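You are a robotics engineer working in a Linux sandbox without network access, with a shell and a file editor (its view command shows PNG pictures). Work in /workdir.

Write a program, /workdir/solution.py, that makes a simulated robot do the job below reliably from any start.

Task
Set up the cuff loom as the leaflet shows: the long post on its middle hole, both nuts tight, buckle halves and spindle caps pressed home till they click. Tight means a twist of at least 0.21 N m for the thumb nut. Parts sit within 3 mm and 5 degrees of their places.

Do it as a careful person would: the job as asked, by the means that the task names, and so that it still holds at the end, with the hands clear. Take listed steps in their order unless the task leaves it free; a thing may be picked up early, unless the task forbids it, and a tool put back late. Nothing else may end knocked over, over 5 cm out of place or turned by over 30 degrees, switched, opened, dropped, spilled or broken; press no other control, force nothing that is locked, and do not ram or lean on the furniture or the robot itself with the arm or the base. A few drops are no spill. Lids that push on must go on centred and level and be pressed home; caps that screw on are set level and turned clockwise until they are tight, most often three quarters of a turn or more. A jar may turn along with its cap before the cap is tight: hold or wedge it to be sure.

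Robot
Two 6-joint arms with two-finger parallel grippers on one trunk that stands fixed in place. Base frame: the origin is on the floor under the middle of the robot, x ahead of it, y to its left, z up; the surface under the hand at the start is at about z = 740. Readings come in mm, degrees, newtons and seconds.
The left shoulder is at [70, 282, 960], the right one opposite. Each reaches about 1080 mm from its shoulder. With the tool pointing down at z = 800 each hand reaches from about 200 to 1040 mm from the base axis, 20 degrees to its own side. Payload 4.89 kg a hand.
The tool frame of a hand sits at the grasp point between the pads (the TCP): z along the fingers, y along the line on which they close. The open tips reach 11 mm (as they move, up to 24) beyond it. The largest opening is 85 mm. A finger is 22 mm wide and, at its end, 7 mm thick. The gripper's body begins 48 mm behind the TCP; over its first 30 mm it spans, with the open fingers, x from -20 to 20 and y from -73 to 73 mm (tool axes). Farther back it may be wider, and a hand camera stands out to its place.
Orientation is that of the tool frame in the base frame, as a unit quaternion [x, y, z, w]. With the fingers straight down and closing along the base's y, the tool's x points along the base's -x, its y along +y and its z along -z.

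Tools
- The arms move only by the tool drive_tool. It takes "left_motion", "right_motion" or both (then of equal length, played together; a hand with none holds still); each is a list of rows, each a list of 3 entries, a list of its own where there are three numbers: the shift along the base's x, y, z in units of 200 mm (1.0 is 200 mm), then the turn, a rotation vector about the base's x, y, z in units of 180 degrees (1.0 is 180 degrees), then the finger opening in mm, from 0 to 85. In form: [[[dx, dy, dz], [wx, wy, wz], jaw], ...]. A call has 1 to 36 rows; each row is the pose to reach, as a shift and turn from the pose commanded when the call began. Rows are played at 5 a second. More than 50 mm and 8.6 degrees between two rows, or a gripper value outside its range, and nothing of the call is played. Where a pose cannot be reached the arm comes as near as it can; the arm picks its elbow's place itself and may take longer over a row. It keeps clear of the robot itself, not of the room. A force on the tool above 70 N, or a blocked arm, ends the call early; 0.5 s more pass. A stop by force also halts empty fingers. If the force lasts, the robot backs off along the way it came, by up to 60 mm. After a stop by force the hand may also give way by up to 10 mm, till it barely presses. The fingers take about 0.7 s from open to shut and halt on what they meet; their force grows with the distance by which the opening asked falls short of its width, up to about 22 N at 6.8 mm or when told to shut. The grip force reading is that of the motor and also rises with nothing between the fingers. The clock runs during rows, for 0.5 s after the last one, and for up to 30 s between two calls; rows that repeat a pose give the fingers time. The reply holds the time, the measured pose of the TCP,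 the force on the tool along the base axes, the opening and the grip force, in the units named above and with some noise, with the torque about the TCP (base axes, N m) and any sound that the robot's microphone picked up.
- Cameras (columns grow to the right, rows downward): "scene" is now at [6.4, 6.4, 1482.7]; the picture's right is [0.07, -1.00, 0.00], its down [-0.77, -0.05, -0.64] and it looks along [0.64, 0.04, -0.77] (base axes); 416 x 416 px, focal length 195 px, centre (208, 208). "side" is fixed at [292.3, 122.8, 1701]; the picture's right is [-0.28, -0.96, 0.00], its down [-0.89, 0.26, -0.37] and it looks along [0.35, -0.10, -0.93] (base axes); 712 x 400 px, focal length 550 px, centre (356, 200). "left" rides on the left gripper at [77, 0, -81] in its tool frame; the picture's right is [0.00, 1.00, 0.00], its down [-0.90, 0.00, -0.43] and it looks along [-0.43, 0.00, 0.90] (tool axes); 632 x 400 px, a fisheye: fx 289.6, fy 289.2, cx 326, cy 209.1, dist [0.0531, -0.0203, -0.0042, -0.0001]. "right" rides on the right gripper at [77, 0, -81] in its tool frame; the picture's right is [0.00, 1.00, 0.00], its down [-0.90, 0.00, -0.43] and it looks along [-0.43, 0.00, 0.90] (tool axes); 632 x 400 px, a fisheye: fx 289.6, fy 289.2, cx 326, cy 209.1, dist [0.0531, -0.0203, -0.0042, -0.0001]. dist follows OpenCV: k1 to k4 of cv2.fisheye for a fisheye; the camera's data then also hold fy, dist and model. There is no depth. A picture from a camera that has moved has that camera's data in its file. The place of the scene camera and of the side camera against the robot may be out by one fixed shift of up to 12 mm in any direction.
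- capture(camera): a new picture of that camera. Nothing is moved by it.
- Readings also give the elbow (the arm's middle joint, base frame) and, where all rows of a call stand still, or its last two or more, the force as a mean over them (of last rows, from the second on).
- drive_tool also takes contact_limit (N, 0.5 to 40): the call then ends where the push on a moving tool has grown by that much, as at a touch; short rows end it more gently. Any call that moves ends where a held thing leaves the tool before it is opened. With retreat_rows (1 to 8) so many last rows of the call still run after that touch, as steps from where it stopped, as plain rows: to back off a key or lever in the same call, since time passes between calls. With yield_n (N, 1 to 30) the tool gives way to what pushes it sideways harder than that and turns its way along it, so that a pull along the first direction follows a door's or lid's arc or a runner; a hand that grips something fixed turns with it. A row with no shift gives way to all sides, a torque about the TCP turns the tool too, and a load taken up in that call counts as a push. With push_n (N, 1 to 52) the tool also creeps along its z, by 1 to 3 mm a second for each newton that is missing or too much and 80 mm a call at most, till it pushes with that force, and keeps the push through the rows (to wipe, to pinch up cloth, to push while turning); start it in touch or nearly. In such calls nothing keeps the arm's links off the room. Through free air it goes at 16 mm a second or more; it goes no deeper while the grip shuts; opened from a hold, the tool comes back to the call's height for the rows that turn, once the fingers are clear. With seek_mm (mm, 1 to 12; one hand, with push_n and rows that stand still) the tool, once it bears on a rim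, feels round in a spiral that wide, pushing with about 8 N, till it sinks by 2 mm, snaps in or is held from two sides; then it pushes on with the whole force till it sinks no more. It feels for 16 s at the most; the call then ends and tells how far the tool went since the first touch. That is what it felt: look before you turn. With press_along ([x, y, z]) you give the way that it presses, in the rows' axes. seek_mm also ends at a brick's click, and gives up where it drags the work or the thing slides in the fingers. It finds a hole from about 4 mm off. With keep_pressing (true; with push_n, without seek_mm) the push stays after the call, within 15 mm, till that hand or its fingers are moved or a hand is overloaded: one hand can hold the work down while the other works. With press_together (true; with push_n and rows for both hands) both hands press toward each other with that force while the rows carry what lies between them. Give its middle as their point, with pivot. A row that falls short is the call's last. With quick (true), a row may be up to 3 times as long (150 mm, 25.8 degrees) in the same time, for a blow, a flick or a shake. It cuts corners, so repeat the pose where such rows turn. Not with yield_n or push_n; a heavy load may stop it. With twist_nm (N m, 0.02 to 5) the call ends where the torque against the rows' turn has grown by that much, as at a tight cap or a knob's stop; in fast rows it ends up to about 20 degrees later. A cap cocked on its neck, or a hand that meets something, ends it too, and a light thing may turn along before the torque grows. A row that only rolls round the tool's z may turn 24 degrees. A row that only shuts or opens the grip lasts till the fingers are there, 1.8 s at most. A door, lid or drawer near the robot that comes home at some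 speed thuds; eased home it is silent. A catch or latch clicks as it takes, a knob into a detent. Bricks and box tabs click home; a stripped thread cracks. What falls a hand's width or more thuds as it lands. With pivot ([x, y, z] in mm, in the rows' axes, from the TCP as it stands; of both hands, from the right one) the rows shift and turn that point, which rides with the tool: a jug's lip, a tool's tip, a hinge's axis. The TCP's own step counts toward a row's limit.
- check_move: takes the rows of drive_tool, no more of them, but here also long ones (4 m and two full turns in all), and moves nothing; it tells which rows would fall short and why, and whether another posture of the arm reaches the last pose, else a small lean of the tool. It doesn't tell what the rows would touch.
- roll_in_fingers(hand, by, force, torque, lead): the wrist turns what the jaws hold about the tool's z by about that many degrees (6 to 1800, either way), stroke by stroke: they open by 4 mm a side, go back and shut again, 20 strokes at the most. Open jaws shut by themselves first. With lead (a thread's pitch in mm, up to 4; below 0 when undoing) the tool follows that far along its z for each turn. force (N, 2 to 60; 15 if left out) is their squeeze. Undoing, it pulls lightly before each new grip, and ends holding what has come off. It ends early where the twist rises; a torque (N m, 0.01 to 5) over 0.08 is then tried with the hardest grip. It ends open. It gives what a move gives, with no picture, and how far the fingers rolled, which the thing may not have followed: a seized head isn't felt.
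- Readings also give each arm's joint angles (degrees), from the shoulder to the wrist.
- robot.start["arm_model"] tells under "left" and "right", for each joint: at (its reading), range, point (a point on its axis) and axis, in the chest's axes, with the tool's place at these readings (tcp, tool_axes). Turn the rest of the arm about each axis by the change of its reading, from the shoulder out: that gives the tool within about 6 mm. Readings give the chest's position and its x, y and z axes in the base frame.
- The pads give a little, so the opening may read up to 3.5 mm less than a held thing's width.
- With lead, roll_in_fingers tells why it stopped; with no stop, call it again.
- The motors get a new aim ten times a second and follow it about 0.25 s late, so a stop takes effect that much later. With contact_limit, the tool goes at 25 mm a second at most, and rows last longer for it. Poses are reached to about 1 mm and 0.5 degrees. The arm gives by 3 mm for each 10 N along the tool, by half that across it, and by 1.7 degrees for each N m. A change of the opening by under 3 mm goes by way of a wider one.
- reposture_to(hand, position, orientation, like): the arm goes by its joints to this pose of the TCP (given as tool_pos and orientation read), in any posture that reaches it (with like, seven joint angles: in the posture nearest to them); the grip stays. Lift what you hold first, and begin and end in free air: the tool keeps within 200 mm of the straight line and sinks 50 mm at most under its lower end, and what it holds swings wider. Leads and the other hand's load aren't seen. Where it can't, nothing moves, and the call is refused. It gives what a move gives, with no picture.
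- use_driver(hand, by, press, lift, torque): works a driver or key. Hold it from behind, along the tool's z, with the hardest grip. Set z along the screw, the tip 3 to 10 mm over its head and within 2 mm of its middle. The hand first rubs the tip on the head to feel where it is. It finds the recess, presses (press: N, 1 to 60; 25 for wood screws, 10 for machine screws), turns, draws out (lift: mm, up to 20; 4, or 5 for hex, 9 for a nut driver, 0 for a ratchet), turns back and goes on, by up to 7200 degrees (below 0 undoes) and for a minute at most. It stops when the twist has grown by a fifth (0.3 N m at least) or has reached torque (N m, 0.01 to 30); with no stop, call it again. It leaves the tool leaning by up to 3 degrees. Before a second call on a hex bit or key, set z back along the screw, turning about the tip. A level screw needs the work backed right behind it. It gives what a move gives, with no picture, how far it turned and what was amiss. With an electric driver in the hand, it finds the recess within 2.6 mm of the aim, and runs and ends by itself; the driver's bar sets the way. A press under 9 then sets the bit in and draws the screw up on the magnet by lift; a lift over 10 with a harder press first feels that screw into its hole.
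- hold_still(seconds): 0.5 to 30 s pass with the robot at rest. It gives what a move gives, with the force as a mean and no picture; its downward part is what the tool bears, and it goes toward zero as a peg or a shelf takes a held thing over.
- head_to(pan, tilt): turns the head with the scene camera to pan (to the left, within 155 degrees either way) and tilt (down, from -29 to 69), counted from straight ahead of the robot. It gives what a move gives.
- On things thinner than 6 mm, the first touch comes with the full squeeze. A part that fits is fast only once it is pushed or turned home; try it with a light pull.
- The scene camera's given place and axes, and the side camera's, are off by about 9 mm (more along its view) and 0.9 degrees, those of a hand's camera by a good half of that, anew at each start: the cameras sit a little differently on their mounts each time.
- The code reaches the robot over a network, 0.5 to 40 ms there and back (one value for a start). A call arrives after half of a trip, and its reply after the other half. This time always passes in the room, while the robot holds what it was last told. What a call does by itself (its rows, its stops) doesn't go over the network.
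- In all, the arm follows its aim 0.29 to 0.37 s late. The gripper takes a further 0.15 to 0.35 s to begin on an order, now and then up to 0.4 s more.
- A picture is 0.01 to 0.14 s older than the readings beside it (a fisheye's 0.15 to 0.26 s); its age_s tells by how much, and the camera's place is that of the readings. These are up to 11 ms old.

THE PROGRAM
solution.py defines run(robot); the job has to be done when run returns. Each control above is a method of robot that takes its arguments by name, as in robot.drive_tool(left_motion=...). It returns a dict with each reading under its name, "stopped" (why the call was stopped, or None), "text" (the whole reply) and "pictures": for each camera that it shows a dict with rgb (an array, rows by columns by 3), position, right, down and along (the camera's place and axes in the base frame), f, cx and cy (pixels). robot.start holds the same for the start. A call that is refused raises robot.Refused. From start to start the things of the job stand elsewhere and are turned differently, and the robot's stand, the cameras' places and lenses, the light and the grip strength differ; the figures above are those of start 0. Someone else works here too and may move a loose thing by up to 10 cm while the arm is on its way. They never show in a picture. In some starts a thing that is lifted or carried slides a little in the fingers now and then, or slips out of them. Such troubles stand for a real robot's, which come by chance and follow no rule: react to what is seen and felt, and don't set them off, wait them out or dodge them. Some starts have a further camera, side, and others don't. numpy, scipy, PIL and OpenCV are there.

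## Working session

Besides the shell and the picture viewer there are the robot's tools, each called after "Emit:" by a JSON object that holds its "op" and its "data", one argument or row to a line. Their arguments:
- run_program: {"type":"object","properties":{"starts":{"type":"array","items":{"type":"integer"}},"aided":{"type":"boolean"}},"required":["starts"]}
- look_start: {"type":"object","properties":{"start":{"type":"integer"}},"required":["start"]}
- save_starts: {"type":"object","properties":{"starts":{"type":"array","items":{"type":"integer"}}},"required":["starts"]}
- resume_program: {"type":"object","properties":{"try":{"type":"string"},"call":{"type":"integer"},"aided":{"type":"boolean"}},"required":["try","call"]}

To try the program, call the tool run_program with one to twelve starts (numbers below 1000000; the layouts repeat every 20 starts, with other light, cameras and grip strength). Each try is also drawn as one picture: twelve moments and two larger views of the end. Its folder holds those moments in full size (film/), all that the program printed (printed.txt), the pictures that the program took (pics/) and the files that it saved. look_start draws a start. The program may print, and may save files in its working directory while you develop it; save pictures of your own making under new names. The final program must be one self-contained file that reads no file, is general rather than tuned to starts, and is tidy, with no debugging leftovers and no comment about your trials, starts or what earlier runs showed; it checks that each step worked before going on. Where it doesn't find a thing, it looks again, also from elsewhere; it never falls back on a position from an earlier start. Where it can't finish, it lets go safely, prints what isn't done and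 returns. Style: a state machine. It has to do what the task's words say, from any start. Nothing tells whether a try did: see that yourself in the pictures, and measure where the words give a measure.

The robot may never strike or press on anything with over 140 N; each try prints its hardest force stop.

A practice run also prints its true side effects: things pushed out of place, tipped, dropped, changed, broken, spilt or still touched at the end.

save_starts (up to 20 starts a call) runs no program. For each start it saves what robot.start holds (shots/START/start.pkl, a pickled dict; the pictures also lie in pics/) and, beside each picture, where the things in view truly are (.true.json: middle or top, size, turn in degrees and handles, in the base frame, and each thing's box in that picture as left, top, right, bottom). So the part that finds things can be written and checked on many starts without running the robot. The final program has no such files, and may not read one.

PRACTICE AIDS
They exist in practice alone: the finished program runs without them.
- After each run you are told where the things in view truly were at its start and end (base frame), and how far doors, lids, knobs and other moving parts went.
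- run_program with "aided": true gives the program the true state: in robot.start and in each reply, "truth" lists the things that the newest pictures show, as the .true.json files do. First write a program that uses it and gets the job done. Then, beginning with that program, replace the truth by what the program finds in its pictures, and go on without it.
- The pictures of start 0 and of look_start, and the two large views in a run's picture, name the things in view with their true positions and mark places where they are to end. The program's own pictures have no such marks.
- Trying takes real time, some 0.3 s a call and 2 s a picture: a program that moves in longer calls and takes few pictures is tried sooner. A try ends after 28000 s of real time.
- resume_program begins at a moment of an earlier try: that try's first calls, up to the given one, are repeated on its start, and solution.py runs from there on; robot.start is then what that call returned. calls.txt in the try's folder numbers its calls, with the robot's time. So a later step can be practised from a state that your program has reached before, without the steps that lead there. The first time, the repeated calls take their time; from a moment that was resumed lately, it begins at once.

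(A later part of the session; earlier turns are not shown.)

Emit:
{"op": "run_program", "data": {
  "starts": [100,101,102,103,104,105,106,107,108,109,110,111]
}}

```text
start 100: the program ran to its end; ended at 1049 s after 362 calls; force stops 0; side effects: none; picture: runs/026_start100/film.png
truly, at the start (base frame, mm): cuff loom bed middle [604.0, 50.0, 761.0], turned -90.0 degrees; short post middle [668.0, -110.0, 770.0], turned 88.0 degrees; long post middle [702.0, 242.0, 770.0], turned -71.0 degrees; bobbin spindle middle [748.0, 76.0, 781.0], turned 90.0 degrees; orange bobbin middle [492.0, 344.0, 762.0], turned 26.0 degrees; bobbin spindle middle [748.0, 24.0, 781.0], turned 90.0 degrees; green bobbin middle [718.0, -253.0, 762.0], turned 0.0 degrees; red buckle tongue middle [621.0, -269.0, 746.0], turned 20.0 degrees; red buckle socket middle [597.0, 357.0, 746.0], turned -169.0 degrees; thumb nut middle [698.0, 382.0, 747.0], turned 90.0 degrees; thumb nut middle [748.0, -139.0, 747.0], turned 80.0 degrees; spindle cap middle [491.0, 232.0, 749.0], turned -36.0 degrees; spindle cap middle [493.0, -186.0, 749.0], turned -54.0 degrees; white sample bracelet middle [594.0, 523.0, 749.0], turned -58.0 degrees; pin block middle [573.0, -360.0, 752.0], turned -78.0 degrees; purple sample bracelet middle [472.0, 527.0, 749.0], turned 132.0 degrees
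truly, at the end (base frame, mm): cuff loom bed middle [604.0, 50.0, 761.0], turned -90.0 degrees; short post middle [573.0, 208.0, 788.0], turned -87.0 degrees; long post middle [573.0, -82.0, 788.0], turned 83.0 degrees; bobbin spindle middle [647.0, 95.0, 782.0], turned 97.0 degrees; orange bobbin middle [647.0, 95.0, 784.0], turned -87.0 degrees; bobbin spindle middle [648.0, 5.0, 782.0], turned 90.0 degrees; green bobbin middle [648.0, 5.0, 784.0], turned 10.0 degrees; red buckle tongue middle [573.0, 167.0, 812.0], turned -178.0 degrees; red buckle socket middle [573.0, -17.0, 813.0], turned 20.0 degrees; thumb nut middle [572.0, 235.0, 773.0], turned -22.0 degrees; thumb nut middle [573.0, -115.0, 773.0], turned 146.0 degrees; spindle cap middle [647.0, 95.0, 818.0], turned -36.0 degrees; spindle cap middle [648.0, 5.0, 818.0], turned -54.0 degrees; purple sample bracelet middle [472.0, 527.0, 749.0], turned 132.0 degrees; pink tier middle [348.0, 530.0, 761.0], turned -103.0 degrees; frame pin middle [565.0, -642.0, 801.0], turned 90.0 degrees
survey: the close pictures don't show the parts where the overview did
short post: done
long post: done
nut of the short post: done
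nut of the long post: done
buckle tongue: the fingers closed to 0 mm, not on the part
buckle tongue: the part slipped out of the fingers
buckle tongue: done
buckle socket: done
spindle of the orange bobbin: done
spindle of the green bobbin: done
orange bobbin: the part slipped out of the fingers
orange bobbin: done
green bobbin: done
cap of the orange bobbin: done
cap of the green bobbin: done

start 101: the program ran to its end; ended at 758 s after 257 calls; force stops 0; side effects: none; picture: runs/026_start101/film.png
truly, at the start (base frame, mm): cuff loom bed middle [494.0, 89.0, 761.0], turned -78.0 degrees; short post middle [660.0, -36.0, 770.0], turned 93.0 degrees; long post middle [683.0, 274.0, 770.0], turned -124.0 degrees; bobbin spindle middle [698.0, 126.0, 781.0], turned 90.0 degrees; orange bobbin middle [693.0, 406.0, 762.0], turned -96.0 degrees; bobbin spindle middle [698.0, 74.0, 781.0], turned 90.0 degrees; green bobbin middle [643.0, -192.0, 762.0], turned 73.0 degrees; red buckle tongue middle [499.0, -193.0, 746.0], turned -9.0 degrees; red buckle socket middle [421.0, 384.0, 746.0], turned -139.0 degrees; thumb nut middle [620.0, 448.0, 747.0], turned -42.0 degrees; thumb nut middle [436.0, -224.0, 747.0], turned 117.0 degrees; spindle cap middle [652.0, 65.0, 749.0], turned -168.0 degrees; spindle cap middle [751.0, -112.0, 749.0], turned 54.0 degrees; guide plate middle [628.0, -300.0, 745.0], turned -98.0 degrees; pin block middle [523.0, -310.0, 752.0], turned -78.0 degrees; ball post middle [643.0, -385.0, 756.0], turned -90.0 degrees
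truly, at the end (base frame, mm): cuff loom bed middle [493.0, 89.0, 761.0], turned -78.0 degrees; short post middle [431.0, 237.0, 788.0], turned -76.0 degrees; long post middle [490.0, -46.0, 788.0], turned 98.0 degrees; bobbin spindle middle [527.0, 142.0, 782.0], turned 91.0 degrees; orange bobbin middle [527.0, 142.0, 784.0], turned -94.0 degrees; bobbin spindle middle [545.0, 54.0, 782.0], turned 92.0 degrees; green bobbin middle [546.0, 54.0, 784.0], turned 69.0 degrees; red buckle tongue middle [440.0, 197.0, 812.0], turned -167.0 degrees; red buckle socket middle [477.0, 17.0, 812.0], turned 135.0 degrees; thumb nut middle [425.0, 264.0, 773.0], turned -134.0 degrees; thumb nut middle [496.0, -79.0, 773.0], turned -170.0 degrees; spindle cap middle [527.0, 142.0, 818.0], turned -167.0 degrees; spindle cap middle [545.0, 54.0, 818.0], turned 57.0 degrees; frame pin middle [515.0, -592.0, 801.0], turned 90.0 degrees; frame pin middle [550.0, -611.0, 801.0], turned 90.0 degrees; purple sample bracelet middle [422.0, 577.0, 749.0], turned 132.0 degrees
short post: done
long post: done
nut of the short post: done
nut of the long post: done
buckle tongue: done
buckle socket: done
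spindle of the orange bobbin: done
spindle of the green bobbin: done
orange bobbin: done
green bobbin: done
cap of the orange bobbin: done
cap of the green bobbin: done

start 102: the program ran to its end; ended at 845 s after 289 calls; force stops 0; side effects: none; picture: runs/026_start102/film.png
truly, at the start (base frame, mm): cuff loom bed middle [572.0, -103.0, 761.0], turned -97.0 degrees; short post middle [748.0, -219.0, 770.0], turned 77.0 degrees; long post middle [738.0, 121.0, 770.0], turned -88.0 degrees; bobbin spindle middle [798.0, -74.0, 781.0], turned 90.0 degrees; orange bobbin middle [498.0, 247.0, 762.0], turned 5.0 degrees; bobbin spindle middle [798.0, -126.0, 781.0], turned 90.0 degrees; green bobbin middle [834.0, -281.0, 762.0], turned 131.0 degrees; red buckle tongue middle [733.0, -337.0, 746.0], turned -20.0 degrees; red buckle socket middle [598.0, 175.0, 746.0], turned 175.0 degrees; thumb nut middle [816.0, 33.0, 747.0], turned 82.0 degrees; thumb nut middle [838.0, -23.0, 747.0], turned -125.0 degrees; spindle cap middle [640.0, 279.0, 749.0], turned 22.0 degrees; spindle cap middle [943.0, -327.0, 749.0], turned 126.0 degrees; pin block middle [623.0, -510.0, 752.0], turned -78.0 degrees; guide plate middle [728.0, -500.0, 745.0], turned -98.0 degrees; purple sample bracelet middle [521.0, 377.0, 749.0], turned 132.0 degrees
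truly, at the end (base frame, mm): cuff loom bed middle [572.0, -103.0, 761.0], turned -97.0 degrees; short post middle [560.0, 58.0, 788.0], turned -95.0 degrees; long post middle [525.0, -230.0, 788.0], turned 84.0 degrees; bobbin spindle middle [609.0, -152.0, 782.0], turned 93.0 degrees; orange bobbin middle [620.0, -63.0, 784.0], turned 9.0 degrees; bobbin spindle middle [620.0, -63.0, 782.0], turned 94.0 degrees; green bobbin middle [609.0, -152.0, 784.0], turned 134.0 degrees; red buckle tongue middle [554.0, 18.0, 812.0], turned 174.0 degrees; red buckle socket middle [533.0, -166.0, 813.0], turned 69.0 degrees; thumb nut middle [563.0, 85.0, 773.0], turned -35.0 degrees; thumb nut middle [521.0, -263.0, 773.0], turned -77.0 degrees; spindle cap middle [620.0, -63.0, 818.0], turned -15.0 degrees; spindle cap middle [609.0, -152.0, 818.0], turned 128.0 degrees; yellow sample bracelet middle [406.0, 503.0, 749.0], turned -128.0 degrees; teal tier middle [543.0, 500.0, 761.0], turned -86.0 degrees; pink tier middle [398.0, 380.0, 761.0], turned -102.0 degrees
short post: done
long post: done
nut of the short post: the fingers closed to 0 mm, not on the part
nut of the short post: done
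nut of the long post: done
buckle tongue: done
buckle socket: done
spindle of the orange bobbin: done
spindle of the green bobbin: done
orange bobbin: done
green bobbin: done
cap of the orange bobbin: done
cap of the green bobbin: done

start 103: the program ran to its end; ended at 822 s after 281 calls; force stops 0; side effects: none; picture: runs/026_start103/film.png
truly, at the start (base frame, mm): cuff loom bed middle [554.0, 50.0, 761.0], turned -90.0 degrees; short post middle [652.0, -70.0, 770.0], turned 110.0 degrees; long post middle [633.0, 214.0, 770.0], turned -101.0 degrees; bobbin spindle middle [698.0, 76.0, 781.0], turned 90.0 degrees; orange bobbin middle [741.0, 166.0, 762.0], turned 24.0 degrees; bobbin spindle middle [698.0, 24.0, 781.0], turned 90.0 degrees; green bobbin middle [685.0, -171.0, 762.0], turned -164.0 degrees; red buckle tongue middle [540.0, -234.0, 746.0], turned -4.0 degrees; red buckle socket middle [653.0, 328.0, 746.0], turned -154.0 degrees; thumb nut middle [392.0, 139.0, 747.0], turned -166.0 degrees; thumb nut middle [603.0, -221.0, 747.0], turned 12.0 degrees; spindle cap middle [705.0, 233.0, 749.0], turned 70.0 degrees; spindle cap middle [441.0, -132.0, 749.0], turned -111.0 degrees; pin block middle [523.0, -360.0, 752.0], turned -78.0 degrees; guide plate middle [628.0, -350.0, 745.0], turned -98.0 degrees; ball post middle [643.0, -435.0, 756.0], turned -90.0 degrees
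truly, at the end (base frame, mm): cuff loom bed middle [554.0, 50.0, 761.0], turned -90.0 degrees; short post middle [522.0, 207.0, 788.0], turned -90.0 degrees; long post middle [523.0, -82.0, 788.0], turned 83.0 degrees; bobbin spindle middle [597.0, 95.0, 782.0], turned 90.0 degrees; orange bobbin middle [597.0, 96.0, 784.0], turned 23.0 degrees; bobbin spindle middle [598.0, 6.0, 782.0], turned 91.0 degrees; green bobbin middle [598.0, 6.0, 784.0], turned -163.0 degrees; red buckle tongue middle [522.0, 166.0, 812.0], turned -178.0 degrees; red buckle socket middle [523.0, -17.0, 813.0], turned 85.0 degrees; thumb nut middle [522.0, 235.0, 773.0], turned 83.0 degrees; thumb nut middle [523.0, -115.0, 773.0], turned 78.0 degrees; spindle cap middle [597.0, 95.0, 818.0], turned 70.0 degrees; spindle cap middle [598.0, 6.0, 818.0], turned -111.0 degrees; frame pin middle [515.0, -642.0, 801.0], turned 90.0 degrees; purple sample bracelet middle [421.0, 527.0, 749.0], turned 132.0 degrees; frame pin middle [551.0, -660.0, 801.0], turned 90.0 degrees
short post: the fingers closed to 0 mm, not on the part
short post: done
long post: done
nut of the short post: done
nut of the long post: done
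buckle tongue: done
buckle socket: done
spindle of the orange bobbin: done
spindle of the green bobbin: done
orange bobbin: done
green bobbin: done
cap of the orange bobbin: done
cap of the green bobbin: done

start 104: the program ran to its end; ended at 770 s after 259 calls; force stops 0; side effects: none; picture: runs/026_start104/film.png
truly, at the start (base frame, mm): cuff loom bed middle [551.0, 104.0, 761.0], turned -90.0 degrees; short post middle [651.0, -50.0, 770.0], turned 99.0 degrees; long post middle [647.0, 301.0, 770.0], turned -88.0 degrees; bobbin spindle middle [698.0, 126.0, 781.0], turned 90.0 degrees; orange bobbin middle [410.0, 136.0, 762.0], turned -41.0 degrees; bobbin spindle middle [698.0, 74.0, 781.0], turned 90.0 degrees; green bobbin middle [756.0, -51.0, 762.0], turned 76.0 degrees; red buckle tongue middle [636.0, -198.0, 746.0], turned -8.0 degrees; red buckle socket middle [423.0, 350.0, 746.0], turned 156.0 degrees; thumb nut middle [756.0, 298.0, 747.0], turned -139.0 degrees; thumb nut middle [367.0, -83.0, 747.0], turned 28.0 degrees; spindle cap middle [699.0, 200.0, 749.0], turned -164.0 degrees; spindle cap middle [687.0, -143.0, 749.0], turned -128.0 degrees; pin block middle [523.0, -310.0, 752.0], turned -78.0 degrees; guide plate middle [628.0, -300.0, 745.0], turned -98.0 degrees; white sample bracelet middle [544.0, 573.0, 749.0], turned -58.0 degrees
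truly, at the end (base frame, mm): cuff loom bed middle [550.0, 104.0, 761.0], turned -90.0 degrees; short post middle [518.0, 262.0, 788.0], turned -91.0 degrees; long post middle [520.0, -28.0, 788.0], turned 85.0 degrees; bobbin spindle middle [594.0, 149.0, 782.0], turned 90.0 degrees; orange bobbin middle [594.0, 149.0, 784.0], turned -41.0 degrees; bobbin spindle middle [594.0, 60.0, 782.0], turned 90.0 degrees; green bobbin middle [594.0, 59.0, 784.0], turned 77.0 degrees; red buckle tongue middle [518.0, 221.0, 812.0], turned -167.0 degrees; red buckle socket middle [519.0, 37.0, 813.0], turned 126.0 degrees; thumb nut middle [520.0, -61.0, 773.0], turned 103.0 degrees; thumb nut middle [518.0, 289.0, 773.0], turned 116.0 degrees; spindle cap middle [594.0, 149.0, 818.0], turned -164.0 degrees; spindle cap middle [594.0, 60.0, 818.0], turned -128.0 degrees; frame pin middle [515.0, -592.0, 801.0], turned 90.0 degrees; frame pin middle [550.0, -611.0, 801.0], turned 90.0 degrees; purple sample bracelet middle [422.0, 577.0, 749.0], turned 132.0 degrees
short post: done
long post: done
nut of the short post: done
nut of the long post: done
buckle tongue: done
buckle socket: done
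spindle of the orange bobbin: done
spindle of the green bobbin: done
orange bobbin: done
green bobbin: done
cap of the orange bobbin: done
cap of the green bobbin: done

start 105: the program ran to its end; ended at 779 s after 266 calls; force stops 0; side effects: none; picture: runs/026_start105/film.png
truly, at the start (base frame, mm): cuff loom bed middle [654.0, 100.0, 761.0], turned -90.0 degrees; short post middle [767.0, -63.0, 770.0], turned 78.0 degrees; long post middle [721.0, 333.0, 770.0], turned -87.0 degrees; bobbin spindle middle [798.0, 126.0, 781.0], turned 90.0 degrees; orange bobbin middle [829.0, 369.0, 762.0], turned 59.0 degrees; bobbin spindle middle [798.0, 74.0, 781.0], turned 90.0 degrees; green bobbin middle [499.0, 51.0, 762.0], turned -54.0 degrees; red buckle tongue middle [499.0, -85.0, 746.0], turned 15.0 degrees; red buckle socket middle [586.0, 365.0, 746.0], turned 171.0 degrees; thumb nut middle [804.0, 218.0, 747.0], turned -90.0 degrees; thumb nut middle [850.0, -116.0, 747.0], turned 60.0 degrees; spindle cap middle [488.0, 316.0, 749.0], turned -177.0 degrees; spindle cap middle [820.0, -177.0, 749.0], turned -170.0 degrees; pin block middle [623.0, -310.0, 752.0], turned -78.0 degrees; guide plate middle [728.0, -300.0, 745.0], turned -98.0 degrees; ball post middle [743.0, -385.0, 756.0], turned -90.0 degrees
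truly, at the end (base frame, mm): cuff loom bed middle [654.0, 100.0, 761.0], turned -90.0 degrees; short post middle [622.0, 258.0, 788.0], turned -89.0 degrees; long post middle [623.0, -31.0, 788.0], turned 86.0 degrees; bobbin spindle middle [698.0, 145.0, 782.0], turned 91.0 degrees; orange bobbin middle [697.0, 145.0, 784.0], turned 60.0 degrees; bobbin spindle middle [698.0, 55.0, 782.0], turned 90.0 degrees; green bobbin middle [698.0, 56.0, 784.0], turned -53.0 degrees; red buckle tongue middle [623.0, 217.0, 812.0], turned -178.0 degrees; red buckle socket middle [623.0, 33.0, 813.0], turned 78.0 degrees; thumb nut middle [622.0, 285.0, 773.0], turned 159.0 degrees; thumb nut middle [623.0, -65.0, 773.0], turned 132.0 degrees; spindle cap middle [698.0, 145.0, 818.0], turned -177.0 degrees; spindle cap middle [698.0, 55.0, 818.0], turned -169.0 degrees; pink tier middle [398.0, 580.0, 761.0], turned -103.0 degrees; purple sample bracelet middle [522.0, 577.0, 749.0], turned 132.0 degrees; frame pin middle [615.0, -592.0, 801.0], turned 90.0 degrees
short post: done
long post: done
nut of the short post: done
nut of the long post: done
buckle tongue: done
buckle socket: done
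spindle of the orange bobbin: done
spindle of the green bobbin: done
orange bobbin: done
green bobbin: done
cap of the orange bobbin: done
cap of the green bobbin: done

start 106: the program ran to its end; ended at 823 s after 281 calls; force stops 0; side effects: none; picture: runs/026_start106/film.png
truly, at the start (base frame, mm): cuff loom bed middle [604.0, 0.0, 761.0], turned -90.0 degrees; short post middle [680.0, -153.0, 770.0], turned 87.0 degrees; long post middle [668.0, 212.0, 770.0], turned -87.0 degrees; bobbin spindle middle [748.0, 26.0, 781.0], turned 90.0 degrees; orange bobbin middle [646.0, 345.0, 762.0], turned -83.0 degrees; bobbin spindle middle [748.0, -26.0, 781.0], turned 90.0 degrees; green bobbin middle [799.0, -177.0, 762.0], turned -102.0 degrees; red buckle tongue middle [549.0, -290.0, 746.0], turned 16.0 degrees; red buckle socket middle [496.0, 307.0, 746.0], turned 170.0 degrees; thumb nut middle [742.0, 195.0, 747.0], turned 124.0 degrees; thumb nut middle [679.0, -320.0, 747.0], turned -9.0 degrees; spindle cap middle [752.0, 133.0, 749.0], turned 132.0 degrees; spindle cap middle [720.0, 68.0, 749.0], turned -44.0 degrees; white sample bracelet middle [594.0, 473.0, 749.0], turned -58.0 degrees; purple sample bracelet middle [472.0, 477.0, 749.0], turned 132.0 degrees; top disc middle [618.0, 595.0, 749.0], turned 90.0 degrees
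truly, at the end (base frame, mm): cuff loom bed middle [604.0, 0.0, 761.0], turned -90.0 degrees; short post middle [573.0, 157.0, 788.0], turned -88.0 degrees; long post middle [573.0, -131.0, 788.0], turned 83.0 degrees; bobbin spindle middle [647.0, 45.0, 782.0], turned 89.0 degrees; orange bobbin middle [648.0, 45.0, 784.0], turned -82.0 degrees; bobbin spindle middle [647.0, -45.0, 782.0], turned 89.0 degrees; green bobbin middle [647.0, -46.0, 784.0], turned -103.0 degrees; red buckle tongue middle [572.0, 116.0, 812.0], turned -173.0 degrees; red buckle socket middle [573.0, -66.0, 813.0], turned 96.0 degrees; thumb nut middle [572.0, 185.0, 773.0], turned 14.0 degrees; thumb nut middle [572.0, -165.0, 773.0], turned 61.0 degrees; spindle cap middle [647.0, 45.0, 818.0], turned 132.0 degrees; spindle cap middle [647.0, -45.0, 818.0], turned -24.0 degrees; purple sample bracelet middle [472.0, 477.0, 749.0], turned 132.0 degrees; teal tier middle [493.0, 600.0, 761.0], turned -86.0 degrees; yellow sample bracelet middle [356.0, 603.0, 749.0], turned -128.0 degrees
short post: done
long post: done
nut of the short post: done
nut of the long post: done
buckle tongue: done
buckle socket: the fingers closed to 0 mm, not on the part
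buckle socket: done
spindle of the orange bobbin: done
spindle of the green bobbin: done
orange bobbin: done
green bobbin: done
cap of the orange bobbin: done
cap of the green bobbin: done

start 107: the program ran to its end; ended at 1026 s after 347 calls; force stops 0; side effects: none; picture: runs/026_start107/film.png
truly, at the start (base frame, mm): cuff loom bed middle [584.0, -13.0, 761.0], turned -85.0 degrees; short post middle [750.0, -105.0, 770.0], turned 109.0 degrees; long post middle [739.0, 164.0, 770.0], turned -112.0 degrees; bobbin spindle middle [798.0, 26.0, 781.0], turned 90.0 degrees; orange bobbin middle [829.0, 162.0, 762.0], turned -93.0 degrees; bobbin spindle middle [798.0, -26.0, 781.0], turned 90.0 degrees; green bobbin middle [752.0, -320.0, 762.0], turned -112.0 degrees; red buckle tongue middle [540.0, -284.0, 746.0], turned 3.0 degrees; red buckle socket middle [721.0, 295.0, 746.0], turned -172.0 degrees; thumb nut middle [528.0, 268.0, 747.0], turned -1.0 degrees; thumb nut middle [751.0, -218.0, 747.0], turned -39.0 degrees; spindle cap middle [858.0, 39.0, 749.0], turned 130.0 degrees; spindle cap middle [839.0, -149.0, 749.0], turned -89.0 degrees; pin block middle [623.0, -410.0, 752.0], turned -78.0 degrees; guide plate middle [728.0, -400.0, 745.0], turned -98.0 degrees; ball post middle [743.0, -485.0, 756.0], turned -90.0 degrees
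truly, at the end (base frame, mm): cuff loom bed middle [583.0, -13.0, 761.0], turned -85.0 degrees; short post middle [539.0, 141.0, 788.0], turned -86.0 degrees; long post middle [563.0, -146.0, 788.0], turned 88.0 degrees; bobbin spindle middle [623.0, 35.0, 782.0], turned 108.0 degrees; orange bobbin middle [623.0, 36.0, 784.0], turned -89.0 degrees; bobbin spindle middle [630.0, -54.0, 782.0], turned 95.0 degrees; green bobbin middle [631.0, -54.0, 784.0], turned -77.0 degrees; red buckle tongue middle [543.0, 100.0, 812.0], turned -170.0 degrees; red buckle socket middle [557.0, -82.0, 812.0], turned 17.0 degrees; thumb nut middle [537.0, 169.0, 773.0], turned -173.0 degrees; thumb nut middle [565.0, -180.0, 773.0], turned 31.0 degrees; spindle cap middle [630.0, -54.0, 818.0], turned 135.0 degrees; spindle cap middle [623.0, 35.0, 818.0], turned -57.0 degrees; pink tier middle [398.0, 480.0, 761.0], turned -103.0 degrees; yellow sample bracelet middle [406.0, 603.0, 749.0], turned -128.0 degrees; purple sample bracelet middle [522.0, 477.0, 749.0], turned 132.0 degrees
short post: the fingers closed to 0 mm, not on the part
short post: done
long post: done
nut of the short post: the part slipped out of the fingers
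nut of the short post: done
nut of the long post: done
buckle tongue: done
buckle socket: done
spindle of the orange bobbin: the part slipped out of the fingers
spindle of the orange bobbin: done
spindle of the green bobbin: done
orange bobbin: done
green bobbin: done
cap of the orange bobbin: done
cap of the green bobbin: done

start 108: the program ran to its end; ended at 1301 s after 455 calls; force stops 0; side effects: none; picture: runs/026_start108/film.png
truly, at the start (base frame, mm): cuff loom bed middle [554.0, -50.0, 761.0], turned -90.0 degrees; short post middle [621.0, -247.0, 770.0], turned 85.0 degrees; long post middle [669.0, 121.0, 770.0], turned -92.0 degrees; bobbin spindle middle [698.0, -24.0, 781.0], turned 90.0 degrees; orange bobbin middle [428.0, 194.0, 762.0], turned 113.0 degrees; bobbin spindle middle [698.0, -76.0, 781.0], turned 90.0 degrees; green bobbin middle [749.0, -266.0, 762.0], turned -164.0 degrees; red buckle tongue middle [523.0, -324.0, 746.0], turned -17.0 degrees; red buckle socket middle [525.0, 269.0, 746.0], turned -155.0 degrees; thumb nut middle [592.0, 259.0, 747.0], turned -3.0 degrees; thumb nut middle [423.0, -163.0, 747.0], turned 37.0 degrees; spindle cap middle [753.0, 71.0, 749.0], turned -55.0 degrees; spindle cap middle [311.0, -179.0, 749.0], turned 14.0 degrees; guide plate middle [628.0, -450.0, 745.0], turned -98.0 degrees; pin block middle [523.0, -460.0, 752.0], turned -78.0 degrees; white sample bracelet middle [544.0, 423.0, 749.0], turned -58.0 degrees
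truly, at the end (base frame, mm): cuff loom bed middle [554.0, -50.0, 761.0], turned -90.0 degrees; short post middle [523.0, 108.0, 788.0], turned -87.0 degrees; long post middle [523.0, -182.0, 788.0], turned 82.0 degrees; bobbin spindle middle [597.0, -95.0, 782.0], turned 142.0 degrees; orange bobbin middle [597.0, -5.0, 784.0], turned 112.0 degrees; bobbin spindle middle [597.0, -5.0, 782.0], turned 90.0 degrees; green bobbin middle [597.0, -95.0, 784.0], turned -135.0 degrees; red buckle tongue middle [523.0, 67.0, 812.0], turned -2.0 degrees; red buckle socket middle [523.0, -117.0, 813.0], turned 98.0 degrees; thumb nut middle [522.0, 135.0, 773.0], turned 91.0 degrees; thumb nut middle [523.0, -215.0, 773.0], turned 91.0 degrees; spindle cap middle [597.0, -95.0, 818.0], turned -55.0 degrees; spindle cap middle [597.0, -5.0, 818.0], turned 24.0 degrees; teal tier middle [443.0, 550.0, 761.0], turned -86.0 degrees; pin block middle [523.0, -460.0, 752.0], turned -78.0 degrees; purple sample bracelet middle [422.0, 427.0, 749.0], turned 132.0 degrees
survey: the close pictures don't show the parts where the overview did
short post: done
long post: done
nut of the short post: the part slipped out of the fingers
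nut of the short post: done
nut of the long post: done
buckle tongue: done
buckle socket: done
spindle of the orange bobbin: done
spindle of the green bobbin: the part slipped out of the fingers
spindle of the green bobbin: the right hand was stopped: stopped in row 7 (right hand): the arm was blocked (arm near the robot's body); the commanded pose is now the measured one
spindle of the green bobbin: the part slipped out of the fingers
spindle of the green bobbin: the right hand was stopped: stopped in row 5 (right hand): the arm was blocked (arm near the robot's body); the commanded pose is now the measured one
spindle of the green bobbin: the right hand can't reach that far
spindle of the green bobbin: the right hand can't reach that far
spindle of the green bobbin: the right hand can't reach that far
spindle of the green bobbin: the right hand can't reach that far
spindle of the green bobbin: done
orange bobbin: done
green bobbin: the part slipped out of the fingers
green bobbin: done
cap of the orange bobbin: done
cap of the green bobbin: done

start 109: the program ran to its end; ended at 896 s after 313 calls; force stops 0; side effects: none; picture: runs/026_start109/film.png
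truly, at the start (base frame, mm): cuff loom bed middle [654.0, 50.0, 761.0], turned -90.0 degrees; short post middle [721.0, -114.0, 770.0], turned 89.0 degrees; long post middle [760.0, 191.0, 770.0], turned -89.0 degrees; bobbin spindle middle [798.0, 76.0, 781.0], turned 90.0 degrees; orange bobbin middle [794.0, -122.0, 762.0], turned -84.0 degrees; bobbin spindle middle [798.0, 24.0, 781.0], turned 90.0 degrees; green bobbin middle [444.0, -162.0, 762.0], turned -47.0 degrees; red buckle tongue middle [621.0, -271.0, 746.0], turned -14.0 degrees; red buckle socket middle [696.0, 310.0, 746.0], turned -175.0 degrees; thumb nut middle [738.0, 367.0, 747.0], turned -119.0 degrees; thumb nut middle [540.0, -66.0, 747.0], turned -73.0 degrees; spindle cap middle [819.0, 183.0, 749.0], turned -178.0 degrees; spindle cap middle [546.0, -295.0, 749.0], turned -152.0 degrees; pin block middle [623.0, -360.0, 752.0], turned -78.0 degrees; white sample bracelet middle [644.0, 523.0, 749.0], turned -58.0 degrees; purple sample bracelet middle [522.0, 527.0, 749.0], turned 132.0 degrees
truly, at the end (base frame, mm): cuff loom bed middle [654.0, 50.0, 761.0], turned -90.0 degrees; short post middle [622.0, 207.0, 788.0], turned -90.0 degrees; long post middle [623.0, -82.0, 788.0], turned 94.0 degrees; bobbin spindle middle [698.0, 95.0, 782.0], turned 91.0 degrees; orange bobbin middle [698.0, 94.0, 784.0], turned -84.0 degrees; bobbin spindle middle [698.0, 5.0, 782.0], turned 105.0 degrees; green bobbin middle [698.0, 5.0, 784.0], turned -52.0 degrees; red buckle tongue middle [622.0, 166.0, 812.0], turned 3.0 degrees; red buckle socket middle [622.0, -17.0, 812.0], turned 153.0 degrees; thumb nut middle [623.0, -115.0, 773.0], turned 116.0 degrees; thumb nut middle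 [622.0, 235.0, 773.0], turned -178.0 degrees; spindle cap middle [698.0, 5.0, 818.0], turned -173.0 degrees; spindle cap middle [698.0, 95.0, 818.0], turned -152.0 degrees; pink tier middle [398.0, 530.0, 761.0], turned -103.0 degrees; purple sample bracelet middle [522.0, 527.0, 749.0], turned 132.0 degrees; yellow sample bracelet middle [406.0, 653.0, 749.0], turned -128.0 degrees
short post: done
long post: the part slipped out of the fingers
long post: done
nut of the short post: done
nut of the long post: done
buckle tongue: the part slipped out of the fingers
buckle tongue: done
buckle socket: done
spindle of the orange bobbin: done
spindle of the green bobbin: done
orange bobbin: done
green bobbin: done
cap of the orange bobbin: done
cap of the green bobbin: done

start 110: the program ran to its end; ended at 1003 s after 345 calls; force stops 0; side effects: none; picture: runs/026_start110/film.png
truly, at the start (base frame, mm): cuff loom bed middle [469.0, 95.0, 761.0], turned -85.0 degrees; short post middle [617.0, -119.0, 770.0], turned 79.0 degrees; long post middle [670.0, 308.0, 770.0], turned -86.0 degrees; bobbin spindle middle [698.0, 126.0, 781.0], turned 90.0 degrees; orange bobbin middle [672.0, -20.0, 762.0], turned -76.0 degrees; bobbin spindle middle [698.0, 74.0, 781.0], turned 90.0 degrees; green bobbin middle [748.0, -106.0, 762.0], turned -16.0 degrees; red buckle tongue middle [569.0, -201.0, 746.0], turned 8.0 degrees; red buckle socket middle [408.0, 370.0, 746.0], turned -173.0 degrees; thumb nut middle [679.0, 479.0, 747.0], turned 178.0 degrees; thumb nut middle [635.0, -228.0, 747.0], turned 25.0 degrees; spindle cap middle [501.0, 441.0, 749.0], turned -33.0 degrees; spindle cap middle [680.0, -136.0, 749.0], turned 89.0 degrees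; cuff loom leaflet middle [911.0, 211.0, 873.0], turned -86.0 degrees; pin block middle [523.0, -310.0, 752.0], turned -78.0 degrees; guide plate middle [628.0, -300.0, 745.0], turned -98.0 degrees
truly, at the end (base frame, mm): cuff loom bed middle [468.0, 95.0, 761.0], turned -85.0 degrees; short post middle [423.0, 249.0, 788.0], turned -83.0 degrees; long post middle [449.0, -39.0, 788.0], turned 88.0 degrees; bobbin spindle middle [507.0, 144.0, 782.0], turned 85.0 degrees; orange bobbin middle [507.0, 144.0, 784.0], turned -71.0 degrees; bobbin spindle middle [515.0, 55.0, 782.0], turned 84.0 degrees; green bobbin middle [516.0, 54.0, 784.0], turned 170.0 degrees; red buckle tongue middle [426.0, 209.0, 812.0], turned -172.0 degrees; red buckle socket middle [443.0, 25.0, 812.0], turned 174.0 degrees; thumb nut middle [420.0, 277.0, 773.0], turned 69.0 degrees; thumb nut middle [452.0, -72.0, 773.0], turned 153.0 degrees; spindle cap middle [507.0, 144.0, 818.0], turned -38.0 degrees; spindle cap middle [515.0, 55.0, 818.0], turned 94.0 degrees; frame pin middle [515.0, -592.0, 801.0], turned 90.0 degrees; frame pin middle [550.0, -611.0, 801.0], turned 90.0 degrees; purple sample bracelet middle [422.0, 577.0, 749.0], turned 132.0 degrees
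survey: the close pictures don't show the parts where the overview did
short post: the part slipped out of the fingers
short post: done
long post: done
nut of the short post: done
nut of the long post: done
buckle tongue: done
buckle socket: done
spindle of the orange bobbin: done
spindle of the green bobbin: done
orange bobbin: done
green bobbin: the part slipped out of the fingers
green bobbin: done
cap of the orange bobbin: done
cap of the green bobbin: done

start 111: the program ran to its end; ended at 905 s after 316 calls; force stops 0; side effects: none; picture: runs/026_start111/film.png
truly, at the start (base frame, mm): cuff loom bed middle [654.0, -100.0, 761.0], turned -90.0 degrees; short post middle [754.0, -302.0, 770.0], turned 70.0 degrees; long post middle [725.0, 58.0, 770.0], turned -87.0 degrees; bobbin spindle middle [798.0, -74.0, 781.0], turned 90.0 degrees; orange bobbin middle [749.0, 208.0, 762.0], turned 7.0 degrees; bobbin spindle middle [798.0, -126.0, 781.0], turned 90.0 degrees; green bobbin middle [866.0, -355.0, 762.0], turned 13.0 degrees; red buckle tongue middle [679.0, -424.0, 746.0], turned -6.0 degrees; red buckle socket middle [656.0, 160.0, 746.0], turned -173.0 degrees; thumb nut middle [811.0, 123.0, 747.0], turned 1.0 degrees; thumb nut middle [396.0, -198.0, 747.0], turned 85.0 degrees; spindle cap middle [821.0, 187.0, 749.0], turned 56.0 degrees; spindle cap middle [536.0, -338.0, 749.0], turned -122.0 degrees; pin block middle [623.0, -510.0, 752.0], turned -78.0 degrees; white sample bracelet middle [644.0, 373.0, 749.0], turned -58.0 degrees; purple sample bracelet middle [521.0, 377.0, 749.0], turned 132.0 degrees
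truly, at the end (base frame, mm): cuff loom bed middle [653.0, -100.0, 761.0], turned -90.0 degrees; short post middle [622.0, 57.0, 788.0], turned -90.0 degrees; long post middle [623.0, -231.0, 788.0], turned 83.0 degrees; bobbin spindle middle [697.0, -145.0, 782.0], turned 89.0 degrees; orange bobbin middle [697.0, -55.0, 784.0], turned 8.0 degrees; bobbin spindle middle [697.0, -55.0, 782.0], turned 101.0 degrees; green bobbin middle [697.0, -144.0, 784.0], turned 18.0 degrees; red buckle tongue middle [622.0, 16.0, 812.0], turned -173.0 degrees; red buckle socket middle [623.0, -167.0, 813.0], turned 127.0 degrees; thumb nut middle [622.0, -265.0, 773.0], turned 24.0 degrees; thumb nut middle [622.0, 85.0, 773.0], turned 152.0 degrees; spindle cap middle [697.0, -145.0, 818.0], turned 56.0 degrees; spindle cap middle [697.0, -55.0, 818.0], turned -122.0 degrees; yellow sample bracelet middle [406.0, 503.0, 749.0], turned -128.0 degrees; teal tier middle [543.0, 500.0, 761.0], turned -86.0 degrees; pink tier middle [398.0, 380.0, 761.0], turned -102.0 degrees
short post: the part slipped out of the fingers
short post: done
long post: done
nut of the short post: done
nut of the long post: the fingers closed to 0 mm, not on the part
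nut of the long post: done
buckle tongue: done
buckle socket: done
spindle of the orange bobbin: the part slipped out of the fingers
spindle of the orange bobbin: done
spindle of the green bobbin: done
orange bobbin: done
green bobbin: done
cap of the orange bobbin: done
cap of the green bobbin: done
```

```bash
cd /workdir; cmp solution.py solution_026.py && echo same; wc -l solution.py; ls runs | tail -15; ls runs/026_start108 | head
```

```text
same
1949 solution.py
025_start96
025_start97
025_start98
026_start100
026_start101
026_start102
026_start103
026_start104
026_start105
026_start106
026_start107
026_start108
026_start109
026_start110
026_start111
calls.txt
film
film.png
pics
printed.txt
solution.py
```

View /workdir/runs/026_start108/film.png

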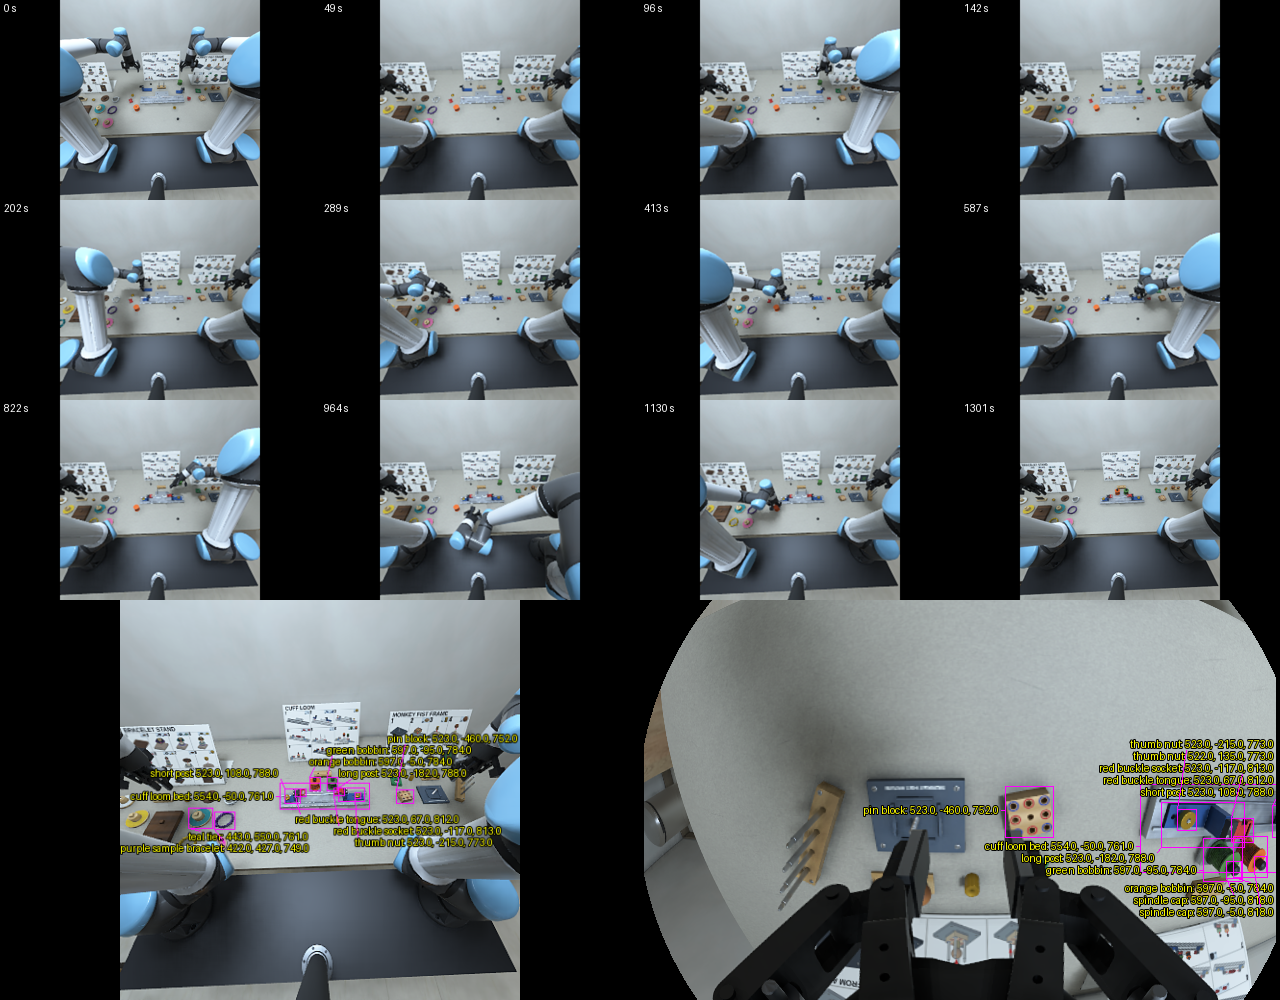

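```bash
cd /workdir; cat runs/026_start108/printed.txt | head -120
```

```text
survey: the close pictures don't show the parts where the overview did
short post: done
long post: done
nut of the short post: the part slipped out of the fingers
nut of the short post: done
nut of the long post: done
buckle tongue: done
buckle socket: done
spindle of the orange bobbin: done
spindle of the green bobbin: the part slipped out of the fingers
spindle of the green bobbin: the right hand was stopped: stopped in row 7 (right hand): the arm was blocked (arm near the robot's body); the commanded pose is now the measured one
spindle of the green bobbin: the part slipped out of the fingers
spindle of the green bobbin: the right hand was stopped: stopped in row 5 (right hand): the arm was blocked (arm near the robot's body); the commanded pose is now the measured one
spindle of the green bobbin: the right hand can't reach that far
spindle of the green bobbin: the right hand can't reach that far
spindle of the green bobbin: the right hand can't reach that far
spindle of the green bobbin: the right hand can't reach that far
spindle of the green bobbin: done
orange bobbin: done
green bobbin: the part slipped out of the fingers
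green bobbin: done
cap of the orange bobbin: done
cap of the green bobbin: done
```

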